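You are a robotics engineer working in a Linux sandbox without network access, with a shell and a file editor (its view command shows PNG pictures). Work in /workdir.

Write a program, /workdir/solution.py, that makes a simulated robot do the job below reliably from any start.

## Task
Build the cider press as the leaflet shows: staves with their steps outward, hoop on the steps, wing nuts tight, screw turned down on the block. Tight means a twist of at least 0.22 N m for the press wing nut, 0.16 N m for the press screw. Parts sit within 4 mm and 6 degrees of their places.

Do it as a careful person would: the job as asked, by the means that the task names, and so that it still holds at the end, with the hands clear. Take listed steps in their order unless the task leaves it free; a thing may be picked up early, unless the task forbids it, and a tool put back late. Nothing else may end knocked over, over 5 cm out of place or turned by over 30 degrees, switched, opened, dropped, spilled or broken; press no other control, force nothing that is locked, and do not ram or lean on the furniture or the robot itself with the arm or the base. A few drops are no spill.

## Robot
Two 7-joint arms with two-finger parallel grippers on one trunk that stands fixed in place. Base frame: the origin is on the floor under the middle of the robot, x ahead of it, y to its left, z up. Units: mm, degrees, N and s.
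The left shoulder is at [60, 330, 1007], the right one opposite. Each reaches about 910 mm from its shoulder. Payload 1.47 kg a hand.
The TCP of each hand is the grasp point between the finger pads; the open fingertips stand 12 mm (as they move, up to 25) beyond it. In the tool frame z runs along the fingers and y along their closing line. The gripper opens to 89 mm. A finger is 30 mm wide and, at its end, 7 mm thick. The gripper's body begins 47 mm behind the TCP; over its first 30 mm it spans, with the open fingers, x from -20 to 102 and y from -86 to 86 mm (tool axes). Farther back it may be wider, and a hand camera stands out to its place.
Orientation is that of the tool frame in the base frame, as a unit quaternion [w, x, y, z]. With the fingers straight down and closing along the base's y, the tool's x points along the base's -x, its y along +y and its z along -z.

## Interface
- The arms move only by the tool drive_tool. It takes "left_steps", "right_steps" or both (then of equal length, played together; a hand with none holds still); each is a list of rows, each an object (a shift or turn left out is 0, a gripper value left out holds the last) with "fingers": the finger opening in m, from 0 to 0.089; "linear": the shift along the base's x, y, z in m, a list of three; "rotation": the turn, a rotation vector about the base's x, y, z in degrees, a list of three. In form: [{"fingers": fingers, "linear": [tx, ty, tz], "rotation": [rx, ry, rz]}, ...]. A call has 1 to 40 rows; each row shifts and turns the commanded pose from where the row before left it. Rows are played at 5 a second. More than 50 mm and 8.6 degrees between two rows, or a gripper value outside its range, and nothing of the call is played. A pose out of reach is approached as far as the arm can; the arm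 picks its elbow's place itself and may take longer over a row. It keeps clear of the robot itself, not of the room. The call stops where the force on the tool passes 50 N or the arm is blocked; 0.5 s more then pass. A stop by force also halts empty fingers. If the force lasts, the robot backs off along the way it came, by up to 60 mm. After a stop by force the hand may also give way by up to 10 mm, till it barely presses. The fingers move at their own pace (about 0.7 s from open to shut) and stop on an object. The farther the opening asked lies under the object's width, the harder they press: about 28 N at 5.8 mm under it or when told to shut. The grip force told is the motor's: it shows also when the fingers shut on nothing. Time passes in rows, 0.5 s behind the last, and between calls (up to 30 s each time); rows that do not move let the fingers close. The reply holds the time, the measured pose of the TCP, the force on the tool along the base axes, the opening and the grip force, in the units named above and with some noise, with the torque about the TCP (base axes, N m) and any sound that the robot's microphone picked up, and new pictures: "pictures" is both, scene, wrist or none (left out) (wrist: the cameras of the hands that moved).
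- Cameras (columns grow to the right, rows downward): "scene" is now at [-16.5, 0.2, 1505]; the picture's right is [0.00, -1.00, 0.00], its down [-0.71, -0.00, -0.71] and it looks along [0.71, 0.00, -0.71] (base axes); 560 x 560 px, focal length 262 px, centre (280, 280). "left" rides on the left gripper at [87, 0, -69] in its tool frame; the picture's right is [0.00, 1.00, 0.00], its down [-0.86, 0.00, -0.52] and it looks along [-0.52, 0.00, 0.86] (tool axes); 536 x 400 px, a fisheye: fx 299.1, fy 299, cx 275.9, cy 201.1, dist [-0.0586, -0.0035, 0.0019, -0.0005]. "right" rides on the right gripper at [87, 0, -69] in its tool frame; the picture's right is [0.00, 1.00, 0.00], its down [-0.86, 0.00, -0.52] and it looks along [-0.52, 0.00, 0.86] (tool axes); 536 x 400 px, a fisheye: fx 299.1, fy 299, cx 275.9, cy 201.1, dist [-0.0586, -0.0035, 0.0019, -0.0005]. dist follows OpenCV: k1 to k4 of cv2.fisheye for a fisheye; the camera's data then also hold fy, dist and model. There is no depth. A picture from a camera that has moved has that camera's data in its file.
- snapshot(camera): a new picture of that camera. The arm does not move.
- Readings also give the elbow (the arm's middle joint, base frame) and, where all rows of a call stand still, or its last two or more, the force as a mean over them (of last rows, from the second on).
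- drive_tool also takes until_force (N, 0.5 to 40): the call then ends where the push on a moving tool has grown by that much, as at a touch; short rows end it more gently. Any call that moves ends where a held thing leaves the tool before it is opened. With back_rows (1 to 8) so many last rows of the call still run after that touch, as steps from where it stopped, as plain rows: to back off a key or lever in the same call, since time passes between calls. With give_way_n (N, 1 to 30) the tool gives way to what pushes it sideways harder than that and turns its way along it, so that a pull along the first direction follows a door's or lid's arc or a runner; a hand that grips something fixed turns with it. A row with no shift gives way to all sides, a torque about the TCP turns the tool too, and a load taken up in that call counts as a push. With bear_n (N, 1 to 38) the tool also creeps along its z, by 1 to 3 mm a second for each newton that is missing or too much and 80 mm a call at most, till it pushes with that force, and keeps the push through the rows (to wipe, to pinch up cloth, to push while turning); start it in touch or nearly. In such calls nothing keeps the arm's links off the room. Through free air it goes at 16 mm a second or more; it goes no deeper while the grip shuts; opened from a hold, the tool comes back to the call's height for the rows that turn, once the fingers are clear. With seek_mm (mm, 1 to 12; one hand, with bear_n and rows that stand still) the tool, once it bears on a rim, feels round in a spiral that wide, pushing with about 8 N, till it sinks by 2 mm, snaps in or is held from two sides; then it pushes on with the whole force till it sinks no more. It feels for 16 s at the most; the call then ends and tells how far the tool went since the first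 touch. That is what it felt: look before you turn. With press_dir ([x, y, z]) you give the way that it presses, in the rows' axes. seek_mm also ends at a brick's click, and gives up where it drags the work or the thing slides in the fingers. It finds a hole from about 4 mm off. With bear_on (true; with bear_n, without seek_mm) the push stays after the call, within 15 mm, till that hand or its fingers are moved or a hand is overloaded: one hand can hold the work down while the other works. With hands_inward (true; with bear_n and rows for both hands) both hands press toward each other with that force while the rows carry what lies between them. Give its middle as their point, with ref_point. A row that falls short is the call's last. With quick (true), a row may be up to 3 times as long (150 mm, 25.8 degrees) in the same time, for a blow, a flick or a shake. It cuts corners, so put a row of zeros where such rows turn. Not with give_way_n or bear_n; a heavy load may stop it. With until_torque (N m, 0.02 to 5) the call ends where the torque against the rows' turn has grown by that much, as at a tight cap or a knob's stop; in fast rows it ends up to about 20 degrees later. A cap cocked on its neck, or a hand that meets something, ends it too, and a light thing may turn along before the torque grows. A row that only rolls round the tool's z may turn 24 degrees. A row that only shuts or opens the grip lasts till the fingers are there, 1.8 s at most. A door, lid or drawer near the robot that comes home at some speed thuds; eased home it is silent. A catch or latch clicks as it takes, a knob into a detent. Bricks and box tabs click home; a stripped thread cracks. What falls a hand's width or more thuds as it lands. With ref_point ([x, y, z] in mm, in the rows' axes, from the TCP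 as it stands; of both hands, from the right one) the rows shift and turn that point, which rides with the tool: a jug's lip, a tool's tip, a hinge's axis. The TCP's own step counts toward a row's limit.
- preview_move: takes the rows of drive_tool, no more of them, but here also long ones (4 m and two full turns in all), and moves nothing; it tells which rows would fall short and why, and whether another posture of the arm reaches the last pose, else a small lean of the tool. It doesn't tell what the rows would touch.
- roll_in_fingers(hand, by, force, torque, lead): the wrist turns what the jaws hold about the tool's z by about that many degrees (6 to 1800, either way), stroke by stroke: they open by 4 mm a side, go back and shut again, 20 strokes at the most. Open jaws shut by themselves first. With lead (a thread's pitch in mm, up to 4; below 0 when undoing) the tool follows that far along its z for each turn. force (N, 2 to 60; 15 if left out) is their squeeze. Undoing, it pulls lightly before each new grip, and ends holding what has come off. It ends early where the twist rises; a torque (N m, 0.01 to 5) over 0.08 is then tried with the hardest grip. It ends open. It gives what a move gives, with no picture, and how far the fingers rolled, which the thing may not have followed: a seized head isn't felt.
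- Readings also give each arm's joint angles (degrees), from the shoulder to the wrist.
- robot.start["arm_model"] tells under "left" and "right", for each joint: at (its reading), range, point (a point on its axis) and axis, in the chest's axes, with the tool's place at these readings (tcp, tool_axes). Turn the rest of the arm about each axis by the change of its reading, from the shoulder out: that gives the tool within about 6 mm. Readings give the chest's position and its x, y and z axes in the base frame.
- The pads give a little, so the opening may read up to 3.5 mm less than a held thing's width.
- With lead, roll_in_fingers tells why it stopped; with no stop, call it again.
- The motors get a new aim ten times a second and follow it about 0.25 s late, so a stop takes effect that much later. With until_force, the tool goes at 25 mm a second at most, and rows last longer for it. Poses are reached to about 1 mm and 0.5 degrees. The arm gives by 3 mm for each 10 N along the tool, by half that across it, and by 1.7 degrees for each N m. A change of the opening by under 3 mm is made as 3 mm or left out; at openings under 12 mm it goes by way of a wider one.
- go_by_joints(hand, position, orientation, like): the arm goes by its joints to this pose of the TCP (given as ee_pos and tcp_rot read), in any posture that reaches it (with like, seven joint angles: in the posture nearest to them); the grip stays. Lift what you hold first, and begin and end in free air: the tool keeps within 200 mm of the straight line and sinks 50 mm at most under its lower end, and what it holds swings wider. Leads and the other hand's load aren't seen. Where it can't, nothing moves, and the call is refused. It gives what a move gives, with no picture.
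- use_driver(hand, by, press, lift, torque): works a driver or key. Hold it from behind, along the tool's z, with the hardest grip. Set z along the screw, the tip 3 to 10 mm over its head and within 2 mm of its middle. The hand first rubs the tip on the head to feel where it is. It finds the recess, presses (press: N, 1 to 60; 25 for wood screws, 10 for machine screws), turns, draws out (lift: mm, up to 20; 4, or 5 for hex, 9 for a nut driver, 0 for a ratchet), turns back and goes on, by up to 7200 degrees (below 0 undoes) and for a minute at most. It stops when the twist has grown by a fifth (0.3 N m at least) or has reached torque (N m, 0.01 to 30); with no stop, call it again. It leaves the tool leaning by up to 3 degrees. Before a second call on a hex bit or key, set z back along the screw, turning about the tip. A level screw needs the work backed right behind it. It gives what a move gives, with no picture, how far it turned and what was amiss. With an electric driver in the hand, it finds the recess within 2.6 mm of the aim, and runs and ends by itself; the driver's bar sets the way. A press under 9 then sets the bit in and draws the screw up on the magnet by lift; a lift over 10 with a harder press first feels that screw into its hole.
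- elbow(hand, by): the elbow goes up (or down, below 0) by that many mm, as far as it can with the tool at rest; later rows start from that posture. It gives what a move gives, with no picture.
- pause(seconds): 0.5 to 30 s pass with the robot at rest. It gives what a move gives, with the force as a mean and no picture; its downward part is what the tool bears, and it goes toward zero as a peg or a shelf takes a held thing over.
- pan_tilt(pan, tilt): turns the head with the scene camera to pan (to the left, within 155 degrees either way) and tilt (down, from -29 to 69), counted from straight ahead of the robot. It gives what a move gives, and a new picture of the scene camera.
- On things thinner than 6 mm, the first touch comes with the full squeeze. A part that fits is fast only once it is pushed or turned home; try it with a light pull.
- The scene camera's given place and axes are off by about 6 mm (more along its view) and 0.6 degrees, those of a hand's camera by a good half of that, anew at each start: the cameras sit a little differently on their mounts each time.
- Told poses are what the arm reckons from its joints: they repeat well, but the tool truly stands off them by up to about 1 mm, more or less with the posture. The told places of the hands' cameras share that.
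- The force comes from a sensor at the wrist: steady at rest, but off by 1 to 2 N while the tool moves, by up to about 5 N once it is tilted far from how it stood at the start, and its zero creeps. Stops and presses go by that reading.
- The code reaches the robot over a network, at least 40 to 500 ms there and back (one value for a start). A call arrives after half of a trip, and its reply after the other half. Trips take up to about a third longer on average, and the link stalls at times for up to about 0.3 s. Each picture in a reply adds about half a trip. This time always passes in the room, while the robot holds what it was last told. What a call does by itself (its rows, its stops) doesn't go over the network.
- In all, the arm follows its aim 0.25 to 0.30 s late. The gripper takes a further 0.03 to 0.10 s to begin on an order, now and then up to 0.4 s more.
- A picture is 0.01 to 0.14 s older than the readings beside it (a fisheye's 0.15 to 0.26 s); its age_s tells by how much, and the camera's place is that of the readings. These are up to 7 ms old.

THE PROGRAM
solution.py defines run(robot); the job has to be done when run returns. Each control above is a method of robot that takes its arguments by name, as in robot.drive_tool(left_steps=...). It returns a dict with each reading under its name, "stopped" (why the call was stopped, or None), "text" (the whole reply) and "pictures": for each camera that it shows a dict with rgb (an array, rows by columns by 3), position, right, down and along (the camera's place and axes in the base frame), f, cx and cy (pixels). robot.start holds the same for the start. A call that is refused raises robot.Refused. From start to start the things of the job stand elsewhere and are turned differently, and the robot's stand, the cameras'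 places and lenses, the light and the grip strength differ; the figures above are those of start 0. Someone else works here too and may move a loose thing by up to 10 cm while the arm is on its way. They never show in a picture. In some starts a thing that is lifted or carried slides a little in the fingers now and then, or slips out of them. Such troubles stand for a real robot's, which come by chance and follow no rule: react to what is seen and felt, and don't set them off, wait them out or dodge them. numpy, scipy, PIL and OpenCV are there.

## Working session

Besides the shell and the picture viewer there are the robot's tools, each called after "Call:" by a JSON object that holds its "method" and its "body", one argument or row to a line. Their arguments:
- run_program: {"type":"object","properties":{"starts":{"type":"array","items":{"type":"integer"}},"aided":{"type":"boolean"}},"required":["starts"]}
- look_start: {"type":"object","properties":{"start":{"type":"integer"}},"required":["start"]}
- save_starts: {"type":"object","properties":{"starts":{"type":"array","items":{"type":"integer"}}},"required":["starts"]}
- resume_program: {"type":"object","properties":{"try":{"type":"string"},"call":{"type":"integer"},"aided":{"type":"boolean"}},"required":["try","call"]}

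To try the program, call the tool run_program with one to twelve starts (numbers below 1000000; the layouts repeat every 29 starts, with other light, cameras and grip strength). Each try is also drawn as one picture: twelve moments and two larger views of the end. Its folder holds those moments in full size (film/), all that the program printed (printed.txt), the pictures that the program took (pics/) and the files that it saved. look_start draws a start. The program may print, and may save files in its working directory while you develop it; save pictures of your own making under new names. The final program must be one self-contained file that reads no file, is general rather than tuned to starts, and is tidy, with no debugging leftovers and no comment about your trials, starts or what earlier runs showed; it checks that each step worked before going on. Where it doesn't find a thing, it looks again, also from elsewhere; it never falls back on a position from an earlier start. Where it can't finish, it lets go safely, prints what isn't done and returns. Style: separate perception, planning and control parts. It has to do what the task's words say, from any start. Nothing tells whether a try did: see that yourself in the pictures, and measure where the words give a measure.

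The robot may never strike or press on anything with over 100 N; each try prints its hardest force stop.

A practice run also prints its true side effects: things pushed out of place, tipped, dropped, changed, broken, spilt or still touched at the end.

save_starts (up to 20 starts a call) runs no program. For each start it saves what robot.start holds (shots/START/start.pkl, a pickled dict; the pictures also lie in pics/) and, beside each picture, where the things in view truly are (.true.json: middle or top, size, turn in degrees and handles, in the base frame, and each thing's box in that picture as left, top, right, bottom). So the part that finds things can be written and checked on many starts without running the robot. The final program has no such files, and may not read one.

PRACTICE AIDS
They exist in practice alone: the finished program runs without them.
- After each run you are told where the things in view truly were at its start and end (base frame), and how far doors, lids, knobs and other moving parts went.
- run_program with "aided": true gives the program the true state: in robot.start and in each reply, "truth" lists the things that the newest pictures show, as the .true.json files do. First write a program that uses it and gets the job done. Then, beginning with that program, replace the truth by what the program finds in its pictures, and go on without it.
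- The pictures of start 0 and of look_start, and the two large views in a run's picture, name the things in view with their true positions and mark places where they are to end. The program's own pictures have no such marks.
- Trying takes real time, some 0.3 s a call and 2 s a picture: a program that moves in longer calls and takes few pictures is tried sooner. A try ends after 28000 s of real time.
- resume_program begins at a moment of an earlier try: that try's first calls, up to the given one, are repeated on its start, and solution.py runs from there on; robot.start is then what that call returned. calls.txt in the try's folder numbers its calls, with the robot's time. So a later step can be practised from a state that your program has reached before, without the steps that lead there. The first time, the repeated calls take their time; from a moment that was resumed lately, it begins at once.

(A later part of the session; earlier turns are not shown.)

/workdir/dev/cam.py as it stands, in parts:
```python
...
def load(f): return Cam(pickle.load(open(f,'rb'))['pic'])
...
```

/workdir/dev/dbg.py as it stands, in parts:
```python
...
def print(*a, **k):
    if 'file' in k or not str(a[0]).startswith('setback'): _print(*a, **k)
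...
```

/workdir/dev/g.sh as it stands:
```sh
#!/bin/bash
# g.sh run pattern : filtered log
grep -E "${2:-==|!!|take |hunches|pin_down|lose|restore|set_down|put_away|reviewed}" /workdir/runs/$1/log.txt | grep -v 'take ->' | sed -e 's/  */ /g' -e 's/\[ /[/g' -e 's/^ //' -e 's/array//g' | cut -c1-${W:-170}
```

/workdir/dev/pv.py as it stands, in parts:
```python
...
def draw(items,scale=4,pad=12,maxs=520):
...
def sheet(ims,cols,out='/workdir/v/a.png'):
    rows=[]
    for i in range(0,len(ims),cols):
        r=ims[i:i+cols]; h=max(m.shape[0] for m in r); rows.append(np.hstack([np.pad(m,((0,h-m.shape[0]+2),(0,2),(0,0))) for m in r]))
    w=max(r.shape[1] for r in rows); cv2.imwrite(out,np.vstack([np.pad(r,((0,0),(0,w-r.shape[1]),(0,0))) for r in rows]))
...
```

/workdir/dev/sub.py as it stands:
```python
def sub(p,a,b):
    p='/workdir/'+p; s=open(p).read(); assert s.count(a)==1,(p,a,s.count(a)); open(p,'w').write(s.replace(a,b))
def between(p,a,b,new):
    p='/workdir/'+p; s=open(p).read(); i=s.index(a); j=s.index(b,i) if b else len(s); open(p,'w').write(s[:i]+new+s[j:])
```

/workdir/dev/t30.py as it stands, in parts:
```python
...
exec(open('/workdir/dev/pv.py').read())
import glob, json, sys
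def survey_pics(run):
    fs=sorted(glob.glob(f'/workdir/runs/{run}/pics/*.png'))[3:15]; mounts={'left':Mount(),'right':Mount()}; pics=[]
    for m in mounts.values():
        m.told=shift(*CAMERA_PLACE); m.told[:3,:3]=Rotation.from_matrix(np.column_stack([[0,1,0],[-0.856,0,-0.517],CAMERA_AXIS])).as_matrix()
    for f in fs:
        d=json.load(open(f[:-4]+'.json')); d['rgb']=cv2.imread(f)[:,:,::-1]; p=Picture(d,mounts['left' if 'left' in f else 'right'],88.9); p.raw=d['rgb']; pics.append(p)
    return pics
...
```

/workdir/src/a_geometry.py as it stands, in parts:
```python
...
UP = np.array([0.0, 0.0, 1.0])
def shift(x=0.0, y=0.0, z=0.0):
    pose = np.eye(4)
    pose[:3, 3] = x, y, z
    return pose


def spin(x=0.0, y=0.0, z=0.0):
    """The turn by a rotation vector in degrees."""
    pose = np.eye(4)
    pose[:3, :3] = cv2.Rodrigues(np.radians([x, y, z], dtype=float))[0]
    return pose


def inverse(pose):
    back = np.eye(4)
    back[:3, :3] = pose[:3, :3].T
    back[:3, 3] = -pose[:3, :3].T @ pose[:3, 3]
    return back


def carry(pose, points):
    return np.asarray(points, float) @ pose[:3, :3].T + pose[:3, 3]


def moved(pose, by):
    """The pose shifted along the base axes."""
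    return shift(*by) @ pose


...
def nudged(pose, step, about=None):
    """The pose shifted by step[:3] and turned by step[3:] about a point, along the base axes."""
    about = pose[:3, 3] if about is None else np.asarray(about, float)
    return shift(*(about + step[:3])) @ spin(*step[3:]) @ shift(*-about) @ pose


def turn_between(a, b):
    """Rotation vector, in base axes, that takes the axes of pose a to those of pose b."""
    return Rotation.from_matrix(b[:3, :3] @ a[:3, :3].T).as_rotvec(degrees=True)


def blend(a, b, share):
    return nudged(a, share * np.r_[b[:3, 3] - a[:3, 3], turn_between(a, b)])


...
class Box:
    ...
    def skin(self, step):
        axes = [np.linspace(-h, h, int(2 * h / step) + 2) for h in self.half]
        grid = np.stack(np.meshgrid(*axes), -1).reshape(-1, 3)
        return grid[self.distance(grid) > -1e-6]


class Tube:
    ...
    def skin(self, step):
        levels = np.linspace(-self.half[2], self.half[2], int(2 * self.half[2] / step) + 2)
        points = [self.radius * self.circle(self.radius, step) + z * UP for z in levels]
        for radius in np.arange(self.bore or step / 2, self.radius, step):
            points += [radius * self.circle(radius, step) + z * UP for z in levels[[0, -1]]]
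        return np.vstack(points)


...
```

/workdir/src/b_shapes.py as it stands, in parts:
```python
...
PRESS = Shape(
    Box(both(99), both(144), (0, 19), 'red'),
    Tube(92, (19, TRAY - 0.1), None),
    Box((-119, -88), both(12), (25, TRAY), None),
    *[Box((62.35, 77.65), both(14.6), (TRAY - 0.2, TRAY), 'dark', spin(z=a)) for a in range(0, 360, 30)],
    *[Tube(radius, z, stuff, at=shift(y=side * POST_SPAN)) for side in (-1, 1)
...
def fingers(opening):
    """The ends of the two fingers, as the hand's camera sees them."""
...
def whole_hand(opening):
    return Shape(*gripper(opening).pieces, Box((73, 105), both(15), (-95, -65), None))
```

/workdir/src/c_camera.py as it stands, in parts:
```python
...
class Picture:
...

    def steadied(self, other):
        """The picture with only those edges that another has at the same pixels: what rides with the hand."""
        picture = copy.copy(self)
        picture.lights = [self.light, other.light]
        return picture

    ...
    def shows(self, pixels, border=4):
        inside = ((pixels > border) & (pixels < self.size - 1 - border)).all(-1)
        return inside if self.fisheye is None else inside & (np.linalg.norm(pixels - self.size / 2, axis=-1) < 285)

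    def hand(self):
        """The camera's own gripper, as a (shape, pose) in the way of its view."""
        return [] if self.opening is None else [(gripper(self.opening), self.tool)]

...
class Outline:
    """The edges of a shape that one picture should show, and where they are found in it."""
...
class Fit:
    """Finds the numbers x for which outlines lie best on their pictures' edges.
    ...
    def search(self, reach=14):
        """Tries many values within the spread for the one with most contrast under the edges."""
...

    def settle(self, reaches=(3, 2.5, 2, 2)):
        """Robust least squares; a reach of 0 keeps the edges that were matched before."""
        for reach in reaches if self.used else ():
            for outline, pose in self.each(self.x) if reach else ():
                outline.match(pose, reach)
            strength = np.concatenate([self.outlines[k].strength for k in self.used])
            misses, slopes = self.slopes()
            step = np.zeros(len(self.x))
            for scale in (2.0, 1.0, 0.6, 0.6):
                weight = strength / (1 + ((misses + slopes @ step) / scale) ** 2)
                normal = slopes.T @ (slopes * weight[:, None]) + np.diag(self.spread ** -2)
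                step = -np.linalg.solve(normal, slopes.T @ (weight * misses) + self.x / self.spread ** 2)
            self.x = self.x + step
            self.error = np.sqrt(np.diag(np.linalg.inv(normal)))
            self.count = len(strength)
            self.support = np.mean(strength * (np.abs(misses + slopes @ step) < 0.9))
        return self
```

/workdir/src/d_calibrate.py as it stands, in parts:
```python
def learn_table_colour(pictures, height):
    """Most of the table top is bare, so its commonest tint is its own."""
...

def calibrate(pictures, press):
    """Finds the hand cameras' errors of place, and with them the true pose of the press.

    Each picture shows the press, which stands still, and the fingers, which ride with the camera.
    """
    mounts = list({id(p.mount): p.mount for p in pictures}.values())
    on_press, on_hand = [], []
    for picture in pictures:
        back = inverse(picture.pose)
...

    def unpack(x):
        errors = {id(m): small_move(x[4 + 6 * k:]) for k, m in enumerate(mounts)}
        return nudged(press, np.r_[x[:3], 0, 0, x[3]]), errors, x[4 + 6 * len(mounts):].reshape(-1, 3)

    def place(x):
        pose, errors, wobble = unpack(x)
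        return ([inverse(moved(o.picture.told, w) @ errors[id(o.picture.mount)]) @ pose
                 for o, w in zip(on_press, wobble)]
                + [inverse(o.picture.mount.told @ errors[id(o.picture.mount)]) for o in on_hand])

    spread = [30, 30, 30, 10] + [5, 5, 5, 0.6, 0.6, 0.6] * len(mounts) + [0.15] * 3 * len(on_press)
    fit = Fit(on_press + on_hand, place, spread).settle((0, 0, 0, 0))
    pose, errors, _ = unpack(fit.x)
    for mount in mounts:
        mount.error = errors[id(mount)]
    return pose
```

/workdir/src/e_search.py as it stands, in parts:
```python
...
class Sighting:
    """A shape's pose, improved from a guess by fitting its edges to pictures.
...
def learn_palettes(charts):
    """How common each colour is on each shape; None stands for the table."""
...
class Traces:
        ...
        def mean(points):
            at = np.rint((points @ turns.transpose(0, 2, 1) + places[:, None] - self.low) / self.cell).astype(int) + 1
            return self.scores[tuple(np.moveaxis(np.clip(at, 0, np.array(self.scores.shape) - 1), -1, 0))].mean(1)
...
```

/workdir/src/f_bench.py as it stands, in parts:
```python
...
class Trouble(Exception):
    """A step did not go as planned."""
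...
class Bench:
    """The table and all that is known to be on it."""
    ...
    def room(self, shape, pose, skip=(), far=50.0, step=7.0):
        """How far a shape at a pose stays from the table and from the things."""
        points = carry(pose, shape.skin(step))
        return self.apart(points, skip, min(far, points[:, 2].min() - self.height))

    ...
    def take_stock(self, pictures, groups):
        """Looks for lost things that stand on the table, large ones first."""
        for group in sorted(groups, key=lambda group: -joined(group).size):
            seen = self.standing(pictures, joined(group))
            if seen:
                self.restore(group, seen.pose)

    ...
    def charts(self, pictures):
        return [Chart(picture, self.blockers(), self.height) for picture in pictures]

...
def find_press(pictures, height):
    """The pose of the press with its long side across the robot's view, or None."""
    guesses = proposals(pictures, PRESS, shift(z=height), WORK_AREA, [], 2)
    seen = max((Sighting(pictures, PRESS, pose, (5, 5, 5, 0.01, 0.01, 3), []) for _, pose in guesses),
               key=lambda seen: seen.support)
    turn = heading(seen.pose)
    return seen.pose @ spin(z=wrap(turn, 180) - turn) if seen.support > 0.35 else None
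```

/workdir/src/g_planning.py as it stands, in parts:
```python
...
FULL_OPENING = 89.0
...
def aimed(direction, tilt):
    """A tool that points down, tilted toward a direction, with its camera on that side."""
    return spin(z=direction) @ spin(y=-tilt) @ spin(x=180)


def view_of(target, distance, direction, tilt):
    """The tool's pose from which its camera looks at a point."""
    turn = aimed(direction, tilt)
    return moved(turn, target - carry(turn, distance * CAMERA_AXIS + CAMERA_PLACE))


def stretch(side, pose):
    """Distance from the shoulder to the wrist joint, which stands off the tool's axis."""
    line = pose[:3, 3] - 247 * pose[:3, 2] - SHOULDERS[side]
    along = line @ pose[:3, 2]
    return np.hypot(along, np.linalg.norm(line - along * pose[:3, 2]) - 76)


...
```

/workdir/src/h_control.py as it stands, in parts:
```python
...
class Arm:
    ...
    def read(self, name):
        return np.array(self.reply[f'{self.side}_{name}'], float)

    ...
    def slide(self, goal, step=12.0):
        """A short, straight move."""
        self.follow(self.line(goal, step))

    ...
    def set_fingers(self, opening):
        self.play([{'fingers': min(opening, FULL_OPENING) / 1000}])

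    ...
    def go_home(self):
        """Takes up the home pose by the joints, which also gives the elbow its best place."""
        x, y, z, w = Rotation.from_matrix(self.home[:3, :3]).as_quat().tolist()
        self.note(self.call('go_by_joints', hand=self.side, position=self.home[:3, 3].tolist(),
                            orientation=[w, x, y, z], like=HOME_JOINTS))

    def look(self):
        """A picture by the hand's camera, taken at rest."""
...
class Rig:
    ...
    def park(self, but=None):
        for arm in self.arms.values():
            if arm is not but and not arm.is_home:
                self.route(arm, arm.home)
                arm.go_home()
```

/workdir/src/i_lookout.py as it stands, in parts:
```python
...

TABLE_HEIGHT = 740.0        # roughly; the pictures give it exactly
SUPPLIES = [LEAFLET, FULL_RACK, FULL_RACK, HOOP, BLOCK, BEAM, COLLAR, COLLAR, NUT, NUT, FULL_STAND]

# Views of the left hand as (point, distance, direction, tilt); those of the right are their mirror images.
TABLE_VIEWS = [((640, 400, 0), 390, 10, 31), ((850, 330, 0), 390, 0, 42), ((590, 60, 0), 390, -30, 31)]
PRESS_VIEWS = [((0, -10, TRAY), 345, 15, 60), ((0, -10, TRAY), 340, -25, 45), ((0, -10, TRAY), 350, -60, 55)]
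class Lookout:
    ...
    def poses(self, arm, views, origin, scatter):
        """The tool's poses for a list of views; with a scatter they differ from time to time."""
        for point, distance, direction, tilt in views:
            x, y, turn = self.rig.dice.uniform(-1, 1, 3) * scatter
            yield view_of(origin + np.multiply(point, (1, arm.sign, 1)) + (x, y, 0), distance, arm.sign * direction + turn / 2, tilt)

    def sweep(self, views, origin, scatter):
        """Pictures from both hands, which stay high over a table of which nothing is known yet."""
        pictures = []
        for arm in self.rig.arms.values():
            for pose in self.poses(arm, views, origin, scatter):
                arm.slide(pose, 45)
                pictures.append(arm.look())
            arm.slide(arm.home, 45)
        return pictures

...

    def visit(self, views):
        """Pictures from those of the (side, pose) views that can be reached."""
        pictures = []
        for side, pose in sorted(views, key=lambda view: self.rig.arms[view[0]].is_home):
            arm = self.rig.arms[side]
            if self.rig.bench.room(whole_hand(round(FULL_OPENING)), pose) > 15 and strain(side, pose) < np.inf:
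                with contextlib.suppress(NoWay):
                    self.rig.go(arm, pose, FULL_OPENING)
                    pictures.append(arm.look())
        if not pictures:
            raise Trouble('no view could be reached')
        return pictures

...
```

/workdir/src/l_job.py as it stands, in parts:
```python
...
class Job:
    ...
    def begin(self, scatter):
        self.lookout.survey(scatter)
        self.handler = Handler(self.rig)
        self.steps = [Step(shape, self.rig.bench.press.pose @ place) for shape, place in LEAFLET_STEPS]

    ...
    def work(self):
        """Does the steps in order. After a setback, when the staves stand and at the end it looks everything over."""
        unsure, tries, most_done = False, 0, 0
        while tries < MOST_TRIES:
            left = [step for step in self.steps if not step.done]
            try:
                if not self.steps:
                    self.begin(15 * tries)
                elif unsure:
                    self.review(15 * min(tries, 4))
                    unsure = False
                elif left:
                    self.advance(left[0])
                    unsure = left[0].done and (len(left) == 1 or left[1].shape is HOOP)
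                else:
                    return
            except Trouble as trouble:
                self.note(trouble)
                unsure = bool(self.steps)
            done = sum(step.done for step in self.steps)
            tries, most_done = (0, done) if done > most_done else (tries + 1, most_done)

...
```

```bash
cd /workdir && sed -i 's/^import glob, json, sys/import glob, json, sys, os/' dev/t30.py && V=-v python3 dev/t30.py 024_start11; python3 dev/t30.py 024_start1 024_start7 024_start8 024_start9 024_start10 022_start{0,2,3,4,5}
```

```text
024_start11 [746.4   9.7 737.9]
    0.96/461 0.93/596 0.89/1201 0.94/589 0.93/650 0.90/1174 0.89/1445 0.95/1434 0.96/1341 0.90/1436 0.95/1479 0.95/1350
    0.47/130 [-4.8  2.6  4.5] 0.34/130 [-2.8  6.7 -1.2] 0.44/130 [-0.6  3.2  7.6] 0.89/130 [2.7 0.  0.5] 0.85/130 [2.5 0.5 1. ] 0.81/130 [2.  1.7 0.4] 0.41/130 [-6.8  2.8 -1.2] 0.47/130 [-4.2 -0.9  4.7] 0.57/130 [-0.5  5.6  6.2] 0.90/130 [ 2.  -0.1  1.7] 0.82/130 [1.9 1.4 1.1] 0.80/130 [0.6 2.1 1.5]
024_start1 [745.1  10.2 740.6]
    0.98/456 0.97/582 0.90/1202 0.91/592 0.95/645 0.90/1183 0.91/1443 0.96/1481 0.96/1347 0.89/1445 0.95/1490 0.96/1341
    0.80/130 0.87/130 0.81/130 0.81/130 0.77/130 0.81/130 0.87/130 0.87/130 0.83/130 0.88/130 0.84/130 0.81/130
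024_start7 [746.4   7.3 744.2]
    0.97/431 0.96/598 0.90/1199 0.93/595 0.97/649 0.90/1177 0.90/1441 0.96/1479 0.96/1343 0.89/1439 0.96/1478 0.95/1336
    0.90/130 0.89/130 0.66/130 0.91/130 0.89/130 0.83/130 0.88/130 0.82/130 0.83/130 0.90/130 0.84/130 0.87/130
024_start8 [743.2   8.9 738.6]
    0.97/462 0.96/593 0.89/1205 0.91/601 0.93/642 0.89/1181 0.89/1438 0.94/1486 0.96/1348 0.88/1440 0.94/1489 0.96/1342
    0.86/130 0.88/130 0.75/130 0.90/130 0.86/130 0.76/130 0.86/130 0.87/130 0.86/130 0.84/130 0.57/130 0.80/130
024_start9 [747.9   9.1 738.1]
    0.97/475 0.94/601 0.90/1202 0.95/591 0.95/648 0.90/1176 0.90/1445 0.96/1485 0.96/1342 0.91/1438 0.96/1480 0.96/1342
    0.91/130 0.92/130 0.76/130 0.94/130 0.91/130 0.85/130 0.86/130 0.93/130 0.90/130 0.81/130 0.93/130 0.82/130
024_start10 [745.7   9.4 738.1]
    0.99/449 0.97/592 0.90/1199 0.93/592 0.95/639 0.89/1179 0.91/1443 0.95/1424 0.97/1343 0.90/1454 0.95/1437 0.96/1346
    0.87/130 0.92/130 0.74/130 0.82/130 0.80/130 0.78/130 0.81/130 0.85/130 0.87/130 0.88/130 0.80/130 0.79/130
022_start0 [740.4   8.4 742.4]
    0.92/416 0.96/564 0.89/1213 0.95/597 0.97/635 0.90/1185 0.90/1444 0.95/1483 0.96/1347 0.91/1435 0.96/1467 0.97/1335
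    0.85/130 0.90/130 0.59/130 0.92/130 0.89/130 0.83/130 0.87/130 0.89/130 0.89/130 0.91/130 0.91/130 0.92/130
022_start2 [746.2   8.5 734.1]
    0.99/466 0.98/611 0.91/1197 0.92/607 0.95/643 0.90/1179 0.91/1442 0.95/1481 0.96/1346 0.89/1440 0.94/1490 0.96/1346
    0.92/130 0.94/130 0.84/130 0.93/130 0.87/130 0.81/130 0.89/130 0.93/130 0.91/130 0.81/130 0.89/130 0.83/130
022_start3 [745.4  14.8 736.3]
    0.95/464 0.95/637 0.90/1213 0.90/602 0.94/654 0.89/1174 0.88/1446 0.95/1428 0.96/1348 0.89/1435 0.94/1468 0.95/1341
    0.90/130 0.90/130 0.79/130 0.88/130 0.86/130 0.80/130 0.85/130 0.92/130 0.85/130 0.82/130 0.86/130 0.91/130
022_start4 [744.4  10.4 745.1]
    0.95/444 0.97/579 0.90/1202 0.94/561 0.95/646 0.90/1182 0.91/1439 0.96/1430 0.96/1347 0.92/1444 0.95/1442 0.94/1346
    0.88/130 0.88/130 0.75/130 0.91/130 0.88/130 0.83/130 0.84/130 0.87/130 0.82/130 0.90/130 0.94/130 0.88/130
022_start5 [745.4  12.8 735.4]
    0.97/481 0.96/619 0.90/1201 0.95/590 0.96/640 0.91/1184 0.90/1443 0.95/1436 0.96/1346 0.93/1446 0.96/1489 0.96/1347
    0.86/130 0.90/130 0.71/130 0.93/130 0.91/130 0.79/130 0.78/130 0.87/130 0.84/130 0.89/130 0.89/130 0.94/130
```

```bash
cd /workdir && cat > /tmp/p.py <<'E'
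exec(open('dev/sub.py').read())
sub('src/c_camera.py', """    def steadied(self, other):
        \"\"\"The picture with only those edges that another has at the same pixels: what rides with the hand.\"\"\"
        picture = copy.copy(self)
        picture.lights = [self.light, other.light]
""", """    def steadied(self, *others):
        \"\"\"The picture with only those edges that others have at the same pixels: what rides with the hand.\"\"\"
        picture = copy.copy(self)
        picture.lights = [self.light] + [other.light for other in others]
""")
s=open('src/d_calibrate.py').read()
a=s.index("def calibrate("); b=s.index("    def unpack(x):")
s=s[:a]+'''def trace(picture, shape, pose, blockers, spread, reach):
    """Lays a shape's outline on its edges in one picture; gives the fit, the outline and the pose that it shows."""
    outline, back = Outline(picture, shape, pose, blockers), inverse(picture.pose)
    fit = Fit([outline], lambda x: [back @ nudged(pose, x)], np.repeat(spread, 3)).search(reach).settle()
    return fit, outline, nudged(pose, fit.x)


def trace_fingers(pictures):
    """The same for the fingers in all pictures of one camera; they are so near that they may seem far off their place."""
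    steady, shape = pictures[0].steadied(*pictures[1:]), fingers(pictures[0].opening)
    starts = [(0, 0, 0), *itertools.product((-4, 4), repeat=3)]
    _, _, pose = max((trace(steady, shape, steady.tool @ shift(*start), [], (3, 0.05), 28) for start in starts),
                     key=lambda traced: traced[0].support)
    return [trace(picture, shape, picture.tool @ inverse(steady.tool) @ pose, [], (0.7, 0.3), 6) for picture in pictures]


def calibrate(pictures, press):
    """Finds the hand cameras' errors of place, and with them the true pose of the press.

    Each picture shows the press, which stands still, and the fingers, which ride with the camera.
    """
    mounts = list({id(p.mount): p.mount for p in pictures}.values())
    on_press, on_hand = [], []
    for mount in mounts:
        own = [picture for picture in pictures if picture.mount is mount]
        for group, traces in ((on_press, [trace(p, PRESS, press, p.hand(), (4, 0.4), 28) for p in own]), (on_hand, trace_fingers(own))):
            good = [outline for fit, outline, _ in traces if fit.support > 0.55 and fit.count > 60]
            if len(good) < 2:
                return None
            group += good

'''+s[b:]
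s=s.replace("""    fit = Fit(on_press + on_hand, place, spread).settle((0, 0, 0, 0))
""","""    fit = Fit(on_press + on_hand, place, spread).settle((0,) * 6)
    if fit.support < 0.6:
        return None
""")
open('src/d_calibrate.py','w').write(s)
E
python3 /tmp/p.py; cat > dev/t31.py <<'E'
exec(open('/workdir/dev/t30.py').read().split("if __name__")[0])
for run in sys.argv[1:]:
    pics=survey_pics(run); learn_table_colour(pics[:6],740); press=find_press(pics[:6],740); t=time.time()
    sup=[[round(float(f.support),2) for f,_,_ in trace_fingers([p for p in pics if p.mount is m])] for m in (pics[0].mount,pics[3].mount)]
    pose=calibrate(pics,press)
    print(run,None if pose is None else pose[:3,3].round(1),[np.r_[m.error[:3,3],turn_between(np.eye(4),m.error)].round(1) for m in (pics[0].mount,pics[3].mount)],min(sup[0]),min(sup[1]),'%.0fs'%(time.time()-t), '%.2f'%np.mean([Sighting([p],PRESS,pose,[.01]*6,[]).support for p in pics]))
E
python3 dev/t31.py 024_start{11,1,7,8,9,10} 022_start{0,2,3,4,5} 023_start6 | sed 's/array//g; s/  */ /g'
```

```text
Traceback (most recent call last):
  File "/workdir/dev/t31.py", line 6, in <module>
    print(run,None if pose is None else pose[:3,3].round(1),[np.r_[m.error[:3,3],turn_between(np.eye(4),m.error)].round(1) for m in (pics[0].mount,pics[3].mount)],min(sup[0]),min(sup[1]),'%.0fs'%(time.time()-t), '%.2f'%np.mean([Sighting([p],PRESS,pose,[.01]*6,[]).support for p in pics]))
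                                                                                                                                                                                                                                    ~~~~~~~~^^^^^^^^^^^^^^^^^^^^^^^^^^^
  File "/workdir/src/e_search.py", line 30, in __init__
    axes = shift(*carry(guess, shape.middle)) if axes is None else axes
                  ~~~~~^^^^^^^^^^^^^^^^^^^^^
  File "/workdir/src/a_geometry.py", line 46, in carry
    return np.asarray(points, float) @ pose[:3, :3].T + pose[:3, 3]
                                       ~~~~^^^^^^^^
TypeError: 'NoneType' object is not subscriptable
```

```bash
cd /workdir && cat > /tmp/p.py <<'E'
exec(open('dev/sub.py').read())
sub('src/c_camera.py', """    def settle(self, reaches=(3, 2.5, 2, 2)):
        \"\"\"Robust least squares; a reach of 0 keeps the edges that were matched before.\"\"\"
""", """    def settle(self, reaches=(3, 2.5, 2, 2), scales=(2.0, 1.0, 0.6, 0.6)):
        \"\"\"Least squares in which misses beyond the scales count little; a reach of 0 keeps the edges matched before.\"\"\"
""")
sub('src/c_camera.py', "            for scale in (2.0, 1.0, 0.6, 0.6):\n", "            for scale in scales:\n")
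sub('src/d_calibrate.py', "spread).settle((0,) * 6)", "spread).settle((0, 0), (30, 10, 4)).settle((0, 0, 0))")
E
python3 /tmp/p.py; python3 dev/t31.py 024_start{11,1,7,8,9,10} 022_start{0,2,3,4,5} 023_start6 | sed 's/array//g; s/  */ /g'
```

```text
Traceback (most recent call last):
  File "/workdir/dev/t31.py", line 6, in <module>
    print(run,None if pose is None else pose[:3,3].round(1),[np.r_[m.error[:3,3],turn_between(np.eye(4),m.error)].round(1) for m in (pics[0].mount,pics[3].mount)],min(sup[0]),min(sup[1]),'%.0fs'%(time.time()-t), '%.2f'%np.mean([Sighting([p],PRESS,pose,[.01]*6,[]).support for p in pics]))
                                                                                                                                                                                                                                    ~~~~~~~~^^^^^^^^^^^^^^^^^^^^^^^^^^^
  File "/workdir/src/e_search.py", line 30, in __init__
    axes = shift(*carry(guess, shape.middle)) if axes is None else axes
                  ~~~~~^^^^^^^^^^^^^^^^^^^^^
  File "/workdir/src/a_geometry.py", line 46, in carry
    return np.asarray(points, float) @ pose[:3, :3].T + pose[:3, 3]
                                       ~~~~^^^^^^^^
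TypeError: 'NoneType' object is not subscriptable
```

```bash
cd /workdir && cat > /tmp/q.py <<'E'
exec(open('/workdir/dev/t30.py').read().split("if __name__")[0])
pics=survey_pics('024_start11'); own=[p for p in pics if p.mount is pics[0].mount]
steady, shape = own[0].steadied(*own[1:]), fingers(88.9)
for start in [(0, 0, 0), *itertools.product((-4, 4), repeat=3)]:
    f,o,p=trace(steady, shape, steady.tool @ shift(*start), [], (3, 0.05), 28); print(start,'%.2f'%f.support,f.count,(inverse(steady.tool)@p)[:3,3])
tr=trace_fingers(own); print([(round(f.support,2),f.count) for f,_,_ in tr])
ims=[draw([(o,inverse(o.picture.pose)@p)],maxs=900) for f,o,p in tr[:2]]
sheet(ims,1)
print([ (inverse(p.tool)@p.told)[:3,3] for p in own[:1]], own[0].focal, own[0].centre)
E
python3 /tmp/q.py; python3 -c "
import json
for r in ('024_start11','024_start1'):
    d=json.load(open('/workdir/runs/%s/pics/007_left.json'%r)); print(d)"
```

```text
(0, 0, 0) 0.32 130 [-1.1  -3.41 -5.96]
(-4, -4, -4) 0.30 130 [-4.15 -4.49 -4.41]
(-4, -4, 4) 0.30 120 [-6.13 -5.56 -2.72]
(-4, 4, -4) 0.41 127 [ 2.09 -2.43 -7.54]
(-4, 4, 4) 0.28 125 [-2.77 -5.01 -3.5 ]
(4, -4, -4) 0.43 144 [ 2.25 -2.54 -7.4 ]
(4, -4, 4) 0.15 128 [ 3.42 -7.87  0.9 ]
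(4, 4, -4) 0.45 144 [ 2.13 -2.45 -7.52]
(4, 4, 4) 0.20 130 [ 4.   -4.77 -3.89]
[(np.float32(0.46), 144), (np.float32(0.47), 144), (np.float32(0.42), 144), (np.float32(0.55), 144), (np.float32(0.52), 144), (np.float32(0.61), 144)]
[array([ 87.,   0., -69.])] [299.1 299. ] [275.9 201.1]
{'position': [640.8, 401.6, 1129.9], 'right': [0.1657, -0.9861, 0.0042], 'down': [-0.9861, -0.1656, 0.0046], 'along': [-0.0039, -0.0049, -1.0], 'f': 299.1, 'cx': 275.9, 'cy': 201.1, 'fy': 299.0, 'dist': [-0.0586, -0.0035, 0.0019, -0.0005], 'model': 'fisheye', 'age_s': 0.245}
{'position': [640.3, 400.4, 1130.5], 'right': [0.1727, -0.985, 0.0008], 'down': [-0.985, -0.1727, 0.0015], 'along': [-0.0013, -0.0011, -1.0], 'f': 299.1, 'cx': 275.9, 'cy': 201.1, 'fy': 299.0, 'dist': [-0.0586, -0.0035, 0.0019, -0.0005], 'model': 'fisheye', 'age_s': 0.201}
```

View /workdir/v/a.png

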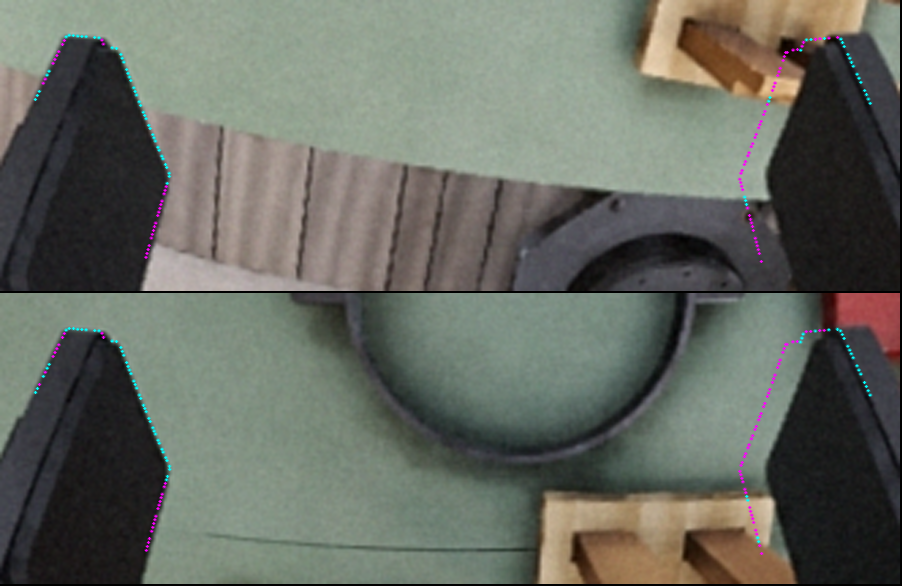

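```bash
cd /workdir && cat > /tmp/p.py <<'E'
exec(open('dev/sub.py').read())
sub('src/d_calibrate.py', """    starts = [(0, 0, 0), *itertools.product((-4, 4), repeat=3)]
    _, _, pose = max((trace(steady, shape, steady.tool @ shift(*start), [], (3, 0.05), 28) for start in starts),
""", """    starts = carry(spin(*turn_between(np.eye(4), steady.told)), list(itertools.product((-5, 0, 5), (-5, 0, 5), range(-18, 19, 6))))
    _, _, pose = max((trace(steady, shape, moved(steady.tool, start), [], (2.5, 0.05), 24) for start in starts),
""")
sub('src/d_calibrate.py', "[5, 5, 5, 0.6, 0.6, 0.6]", "[5, 5, 9, 0.6, 0.6, 0.6]")
E
python3 /tmp/p.py; grep -n "def spin" -A12 src/a_geometry.py; grep -n "def turn_between" -A4 src/a_geometry.py;  python3 dev/t31.py 024_start{11,1,7,8,9,10} 022_start{0,2,3,4,5} 023_start6 | sed 's/array//g; s/  */ /g'
```

```text
31:def spin(x=0.0, y=0.0, z=0.0):
32-    """The turn by a rotation vector in degrees."""
33-    pose = np.eye(4)
34-    pose[:3, :3] = cv2.Rodrigues(np.radians([x, y, z], dtype=float))[0]
35-    return pose
36-
37-
38-def inverse(pose):
39-    back = np.eye(4)
40-    back[:3, :3] = pose[:3, :3].T
41-    back[:3, 3] = -pose[:3, :3].T @ pose[:3, 3]
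42-    return back
43-
65:def turn_between(a, b):
66-    """Rotation vector, in base axes, that takes the axes of pose a to those of pose b."""
67-    return Rotation.from_matrix(b[:3, :3] @ a[:3, :3].T).as_rotvec(degrees=True)
68-
69-
024_start11 [744.6 9.3 740.7] [([-0.6, -0.8, 12.1, 0. , 0.5, 0.3]), ([ 1.2, 2.9, 0.3, 0.2, -0.3, 0. ])] 0.78 0.81 9s 0.81
024_start1 [744.7 10. 740.5] [([-0.4, 0.7, -0.7, 0. , -0.2, 0.6]), ([ 1.3, 2.4, -0.7, 0.2, 0. , -0.4])] 0.88 0.82 10s 0.91
024_start7 [744.3 9.7 740.5] [([-2.9, -0.4, 4.8, -0.5, 0.2, -0.1]), ([-4. , 4.4, -7.1, 0.2, 0.1, 0.2])] 0.7 0.87 9s 0.85
024_start8 [744.3 9.1 740.5] [([-2. , 0.9, -2.8, 0.2, 0.2, -0.1]), ([ 0. , 4.3, 2.7, 0.1, -0.2, 0.3])] 0.77 0.76 9s 0.91
024_start9 [744.4 10.3 740.5] [([ 2.1, 3.2, 2.8, -0.1, 0.2, 0.1]), ([-3. , -0. , 4. , 0.2, -0.2, -0.2])] 0.8 0.85 9s 0.85
024_start10 [744.4 10.6 740.8] [([-1.2, 0.7, -2.1, -0. , 0.1, -0.2]), ([ 2.5, 2. , -1.7, 0.1, -0.5, -0.4])] 0.78 0.81 9s 0.91
022_start0 [744.2 10.1 740.3] [([ 1.2, 1.5, -1.7, -0.1, -0. , 0.3]), ([ 1.5, 0.8, 2.7, 0.7, -0.2, 0.1])] 0.61 0.83 9s 0.88
022_start2 [744.5 9.7 740.6] [([-2.2, 2. , -2.8, 0.1, 0.3, 0.1]), ([ 1.2, 2.1, -6.2, 0.2, -0.3, -0.2])] 0.82 0.82 9s 0.89
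022_start3 [744.3 9.9 740.3] [([ 3.9, 0.5, -6. , 0.2, 0. , 0.2]), ([ 0.2, 3.1, -2.7, 0.1, 0.4, 0.3])] 0.79 0.82 8s 0.87
022_start4 [744.3 10.8 740.3] [([ 1.9, 4.8, -1.9, -0.2, -0.2, -0.3]), ([-0.4, 1.7, 4.4, 0.2, 0. , 0.1])] 0.78 0.84 8s 0.89
022_start5 [744.8 9.8 740.7] [([ 1.3, 0.6, -6.6, 0.1, 0.2, -0.1]), ([-0. , 3. , 5.2, -0.1, -0.3, -0.1])] 0.78 0.8 8s 0.92
023_start6 [744.2 8.6 740.4] [([ 0.6, 3.8, -2.5, 0.1, -0.1, 0.1]), ([ 1.6, -0.4, 2.4, 0.2, -0.3, -0.3])] 0.8 0.85 8s 0.87
```

```bash
cd /workdir && cat > /tmp/q.py <<'E'
exec(open('/workdir/dev/pv.py').read())
b=Bench(shift(744.5,10,740.5),[]); hand=whole_hand(89); rng=np.random.default_rng(0)
for scatter in (0,15,30):
    worst=[99,9999,0]
    for it in range(30):
        for side,sg in (('left',1),('right',-1)):
            home=shift(480,400*sg,1100)@aimed(0,20)
            for views,origin in ((TABLE_VIEWS,740*UP),(PRESS_VIEWS,b.press.pose[:3,3])):
                ps=[home]
                for point,distance,direction,tilt in views:
                    x,y,turn=rng.uniform(-1,1,3)*scatter
                    ps.append(view_of(origin+np.multiply(point,(1,sg,1))+(x,y,0),distance,sg*direction+turn/2,tilt))
                ps.append(home)
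                for a,c in zip(ps,ps[1:]):
                    for s in np.linspace(0,1,8):
                        p=blend(a,c,s); worst[0]=min(worst[0],b.room(hand,p,far=99)); worst[1]=min(worst[1],carry(p,hand.skin(7.))[:,2].min()); worst[2]=max(worst[2],stretch(side,p))
        if not scatter: break
    print(scatter,np.round(worst))
E
python3 /tmp/q.py; W=210 dev/g.sh 024_start1 | tail -32
```

```text
0 [ 12. 954. 496.]
15 [ -3. 954. 543.]
30 [ -4. 954. 586.]
523 972 reviewed; lost []
523 972 == step 19 SCREW real 904
527 994 take screw right [791.3 -371.5 749.4] lean89 to [587.8 -515.8 746. ] e0 h-5>-5 tilt16>18 w12 drop0 st598/475 real 923
550 1029 set_down -> [1.5 5.5 0. 0. -0. -0.9]
550 1029 == step 19 SCREW real 957
551 1029 take screw right [641.4 -515.3 749. ] lean87 to [744.7 9.9 924.6] e31 h-5>30 tilt3>90 w12 drop0 st542/495 real 960
554 1034 !! take Missed('the screw is no longer where it was')
554 1034 !! TROUBLE Missed('the screw is no longer where it was')
554 1034 == review real 963
592 1091 lose SCREW [640.8 -517. 749.1]
592 1091 hunches SCREW [([640., -521., 745.]), ([672., -499., 780.]), ([681., -552., 745.]), ([498., -300., 806.])] 18s
610 1135 pin_down SCREW (([640.5, -521.5, 749.3]), 'lean87 s0.37 q0.26') 12s
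610 1135 restore SCREW [640.5 -521.5 749.3] lean87
610 1135 reviewed; lost []
610 1135 == step 19 SCREW real 1059
611 1135 take screw right [640.5 -521.5 749.3] lean87 to [744.7 9.9 924.6] e31 h-4>30 tilt3>90 w12 drop0 st527/495 real 1069
635 1192 set_down -> [-0.4 -2.7 6.4 -2.8 0.3 -0.3]
635 1192 !! TROUBLE Trouble('the screw does not sit in its place')
635 1192 == review real 1107
673 1248 lose SCREW [744.6 9.8 983.5]
691 1278 pin_down SCREW (([743.4, 49.1, 915.4]), 'lean83 s0.84 q0.12') 27s
691 1278 restore SCREW [743.4 49.1 915.4] lean83
691 1278 reviewed; lost []
691 1278 == step 19 SCREW real 1192
691 1278 !! TROUBLE Trouble('no screw can be brought to its place')
691 1278 == review real 1550
724 1355 lose SCREW [743.4 49.1 915.4]
739 1375 pin_down SCREW (([738.2, 29.6, 929. ]), 'lean123 s0.62 q0.19') 14s
739 1375 restore SCREW [738.2 29.6 929. ] lean123
739 1375 reviewed; lost []
739 1375 == step 19 SCREW real 1617
739 1375 == SKIP
```

```bash
cd /workdir && cat > /tmp/p.py <<'E'
exec(open('dev/sub.py').read())
between('src/i_lookout.py', "    def sweep(self", "    def visit(self", '''    def sweep(self, scatter):
        """Pictures from both hands, which stay high over a table of which nothing is known yet."""
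        pictures = []
        for arm in self.rig.arms.values():
            arm.go_home()
            arm.set_fingers(FULL_OPENING)
        for arm in self.rig.arms.values():
            for pose in self.poses(arm, TABLE_VIEWS, TABLE_HEIGHT * UP, scatter):
                arm.slide(pose, 45)
                pictures.append(arm.look())
            arm.slide(arm.home, 45)
        return pictures

    def survey(self, scatter):
        """Finds the press, calibrates the hands' cameras on it and finds the parts."""
        pictures = self.sweep(scatter)
        learn_table_colour(pictures, TABLE_HEIGHT)
        press = find_press(pictures, TABLE_HEIGHT)
        if press is None:
            raise Trouble('the press was not found')
        self.rig.bench = Bench(press, [])
        self.rig.bench.height += TALLEST_PART
        try:
            pictures += self.visit([(side, pose) for side, arm in self.rig.arms.items()
                                    for pose in self.poses(arm, PRESS_VIEWS, press[:3, 3], scatter)])
        finally:
            self.rig.park()
        press = calibrate(pictures, press)
        if press is None:
            raise Trouble('the cameras could not be calibrated')
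        bench = self.rig.bench = Bench(press, SUPPLIES)
        bench.take_stock(pictures, bench.lost)
        bench.palettes = learn_palettes(bench.charts(pictures))

''')
sub('src/i_lookout.py', "TABLE_HEIGHT = 740.0        # roughly; the pictures give it exactly\n", "TABLE_HEIGHT = 740.0        # roughly; the pictures give it exactly\nTALLEST_PART = 140.0\n")
sub('src/l_job.py', "self.begin(15 * tries)", "self.begin(15 * min(tries, 2))")
E
cat dev/sub.py; python3 /tmp/p.py; grep -n "def visit" -B3 -A3 src/i_lookout.py; for s in 1 7 8; do echo S$s; W=150 dev/g.sh 024_start$s "== step|TROUBLE|take |pin_down|push|set_down" | grep -v "step 14" | awk '/== step 19/{exit} !/== step/{print}' | tail -n +3; done
```

```text
def sub(p,a,b):
    p='/workdir/'+p; s=open(p).read(); assert s.count(a)==1,(p,a,s.count(a)); open(p,'w').write(s.replace(a,b))
def between(p,a,b,new):
    p='/workdir/'+p; s=open(p).read(); i=s.index(a); j=s.index(b,i) if b else len(s); open(p,'w').write(s[:i]+new+s[j:])
59-        bench.take_stock(pictures, bench.lost)
60-        bench.palettes = learn_palettes(bench.charts(pictures))
61-
62:    def visit(self, views):
63-        """Pictures from those of the (side, pose) views that can be reached."""
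64-        pictures = []
65-        for side, pose in sorted(views, key=lambda view: self.rig.arms[view[0]].is_home):
S1
61 151 take collar left [582.1 400. 744.1] lean0 to [744.6 131.9 956.1] e26 h-0>-15 tilt20>20 w26 drop0 st372/602 real 220
76 187 !! set_down Dropped('the injected drop')
76 187 !! TROUBLE Dropped('the injected drop')
129 274 pin_down COLLAR (([605.4, 422.7, 744.2]), 'lean0 s0.85 q0.76') 5s
130 274 take collar left [605.4 422.7 744.2] lean0 to [744.6 131.9 956.1] e26 h-54>-15 tilt20>20 w26 drop0 st446/602 real 315
156 332 set_down -> [-0.2 -0.6 -0.3 0.1 -0.5 -0. ]
160 347 take collar right [556.1 -346. 744.1] lean0 to [744.7 -112.1 956.1] e26 h-60>15 tilt20>20 w26 drop0 st382/607 real 367
200 406 set_down -> [-1.4 -0.5 0.3 0.1 -0.7 -0. ]
204 411 take wing nut left [666.9 409.7 751.9] lean0 to [744.6 131.9 973.1] e9 h-100>-15 tilt20>20 w4 drop0 st571/598 real 410
217 430 !! set_down Dropped('the injected drop')
217 430 !! TROUBLE Dropped('the injected drop')
274 530 pin_down NUT (([673.5, 384. , 752.1]), 'lean0 s0.69 q0.35') 13s
275 530 take wing nut left [673.5 384. 752.1] lean0 to [744.6 131.9 973.1] e9 h-91>0 tilt28>28 w4 drop0 st566/567 real 504
300 582 set_down -> [-0.2 -0.3 -0.9 0.2 0.3 -0.4]
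304 586 take wing nut right [626.2 -384.4 751.9] lean0 to [744.7 -112.1 973.1] e9 h-73>15 tilt20>20 w4 drop0 st465/604 real 536
317 607 !! set_down Dropped('the injected drop')
317 607 !! TROUBLE Dropped('the injected drop')
374 712 pin_down NUT (([642.8, -367.2, 752.3]), 'lean7 s0.51 q0.27') 10s
375 712 take wing nut right [642.8 -367.2 752.3] lean7 to [744.7 -112.1 973.1] e9 h-67>15 tilt13>20 w4 drop0 st494/604 real 654
399 767 set_down -> [-0.8 -0.3 -0.3 -0. -0.2 -0.1]
S7
59 167 take crossbeam left [709.7 480.5 753.1] lean0 to [744.6 9.9 930.3] e52 h0>-90 tilt54>54 w36 drop11 st451/639 real 236
93 242 set_down -> [-0.3 0.5 0.6 0.4 -0.3 0.3]
97 255 take collar right [667.3 -300.1 744.3] lean0 to [744.8 131.9 956.3] e26 h45>30 tilt45>45 w26 drop0 st424/603 real 300
107 272 !! take Missed('the fingers missed the collar')
107 272 !! TROUBLE Missed('the fingers missed the collar')
164 402 pin_down COLLAR (([677.8, -285.4, 742.9]), 'lean0 s0.70 q0.63') 5s
168 418 take collar left [567.9 357.5 744.3] lean0 to [744.8 131.9 956.3] e26 h-105>-15 tilt20>20 w26 drop0 st466/602 real 417
183 449 !! set_down Dropped('the injected drop')
183 449 !! TROUBLE Dropped('the injected drop')
239 569 pin_down COLLAR (([598.9, 360.4, 748. ]), 'lean0 s0.47 q0.40') 8s
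240 569 take collar left [598.9 360.4 748. ] lean0 to [744.8 131.9 956.3] e26 h-67>-0 tilt25>25 w26 drop0 st438/583 real 525
264 632 set_down -> [0.1 -0.5 -0.3 0.1 -0.5 -0. ]
268 665 take collar right [677.8 -285.4 742.9] lean0 to [710. -240. 740.3] e0 h-94>-60 tilt0>-0 w26 drop0 st543/581 real 603
293 710 set_down -> [1.1 -2.2 -0.6 -0. -0. -0. ]
294 710 take collar right [711.1 -242.2 743.7] lean0 to [744.5 -112.1 956.4] e26 h105>15 tilt20>20 w26 drop0 st597/607 real 645
324 777 set_down -> [-0.1 -0.1 -0. 0.1 -0.5 0. ]
328 783 take wing nut left [648.1 406.6 752.1] lean0 to [744.8 131.9 973.3] e9 h-79>-15 tilt20>20 w4 drop0 st518/598 real 707
341 808 !! set_down Dropped('the injected drop')
341 808 !! TROUBLE Dropped('the injected drop')
395 920 pin_down NUT (([680.2, 372.8, 753.1]), 'lean0 s0.49 q0.28') 11s
396 920 take wing nut left [680.2 372.8 753.1] lean0 to [744.8 131.9 973.3] e9 h-75>-0 tilt28>28 w4 drop0 st534/567 real 839
419 977 set_down -> [-0.3 -0.4 -0.7 -0.4 -0.4 -0.4]
423 982 take wing nut right [590.6 -354.3 752.1] lean0 to [744.5 -112.1 973.4] e9 h-76>15 tilt20>20 w4 drop0 st436/603 real 884
436 1007 !! set_down Dropped('the injected drop')
436 1007 !! TROUBLE Dropped('the injected drop')
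490 1120 pin_down NUT (([644.7, -294.6, 746.1]), 'lean117 s0.59 q0.29') 11s
491 1120 take wing nut right [644.7 -294.6 746.1] lean117 to [604.2 -389.5 752.8] e0 h64>-86 tilt3>3 w37 drop0 st504/472 real 1013
516 1179 set_down -> [-1.2 0.3 -0.4 0. -0. 1.2]
517 1179 take wing nut right [604.1 -399.7 747. ] lean117 to [744.5 -112.1 973.4] e9 h-85>15 tilt-27>90 w37 drop0 st511/450 real 1055
542 1234 set_down -> [-0.3 0.1 -1.1 -0.4 0.5 0.6]
S8
59 156 take crossbeam left [711.1 439.6 753. ] lean0 to [744.4 9.3 929.9] e52 h-30>-90 tilt54>54 w36 drop11 st470/639 real 224
85 211 set_down -> [-0.3 0.8 0.3 0.2 -0.3 0.2]
86 211 take collar left [584.6 407.2 743.9] lean0 to [744.5 131.3 955.9] e26 h-30>-15 tilt20>20 w26 drop0 st394/602 real 281
101 249 !! set_down Dropped('the injected drop')
101 249 !! TROUBLE Dropped('the injected drop')
160 365 pin_down COLLAR (([612.2, 387.8, 743.5]), 'lean0 s0.78 q0.63') 5s
161 365 take collar left [612.2 387.8 743.5] lean0 to [744.5 131.3 955.9] e26 h-115>-15 tilt20>20 w26 drop0 st529/602 real 400
193 438 set_down -> [0.1 -0.1 -0.6 -0. -0.5 -0. ]
197 452 take collar right [561. -363.9 743.9] lean0 to [744.4 -112.7 955.9] e26 h-60>15 tilt20>20 w26 drop0 st385/607 real 451
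223 502 set_down -> [0.2 -0.5 0.1 0.3 -0.6 0. ]
227 509 take wing nut left [714.9 330.7 751.7] lean0 to [744.5 131.3 972.9] e9 h96>-15 tilt20>20 w4 drop0 st596/598 real 487
240 534 !! set_down Dropped('the injected drop')
240 534 !! TROUBLE Dropped('the injected drop')
300 655 pin_down NUT (([722.2, 309.4, 751.8]), 'lean0 s0.67 q0.33') 10s
301 655 take wing nut left [722.2 309.4 751.8] lean0 to [744.5 131.3 972.9] e9 h84>-15 tilt20>20 w4 drop0 st586/598 real 603
324 706 set_down -> [-0.2 0.7 -1. 0.2 -0.1 0.6]
328 711 take wing nut right [649. -378. 751.7] lean0 to [744.4 -112.7 972.9] e9 h-79>15 tilt20>20 w4 drop0 st497/603 real 645
341 736 !! set_down Dropped('the injected drop')
341 736 !! TROUBLE Dropped('the injected drop')
398 848 pin_down NUT (([663.9, -391.7, 748.3]), 'lean117 s0.38 q0.19') 11s
399 848 push right [663.9 -391.7 748.3] [692. -427. 768. 23. -0. -0.] [662. -375. 768. 23. -0. -0.]
405 882 !! TROUBLE Trouble('the wing nut had to be pushed out into the open')
464 1003 pin_down NUT (([647.7, -365.9, 747.5]), 'lean115 s0.40 q0.21') 10s
465 1003 take wing nut right [647.7 -365.9 747.5] lean115 to [597.4 -407.2 752.4] e0 h-77>43 tilt5>3 w37 drop0 st502/462 real 925
490 1061 set_down -> [-2.2 -2.3 -0.2 -0. 0. 0.9]
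491 1061 take wing nut right [602.7 -402.2 746.9] lean117 to [744.4 -112.7 972.9] e9 h44>15 tilt-27>90 w37 drop0 st555/450 real 966
557 1185 set_down -> [1.5 0.6 0.1 -0.2 0. -0.5]
```

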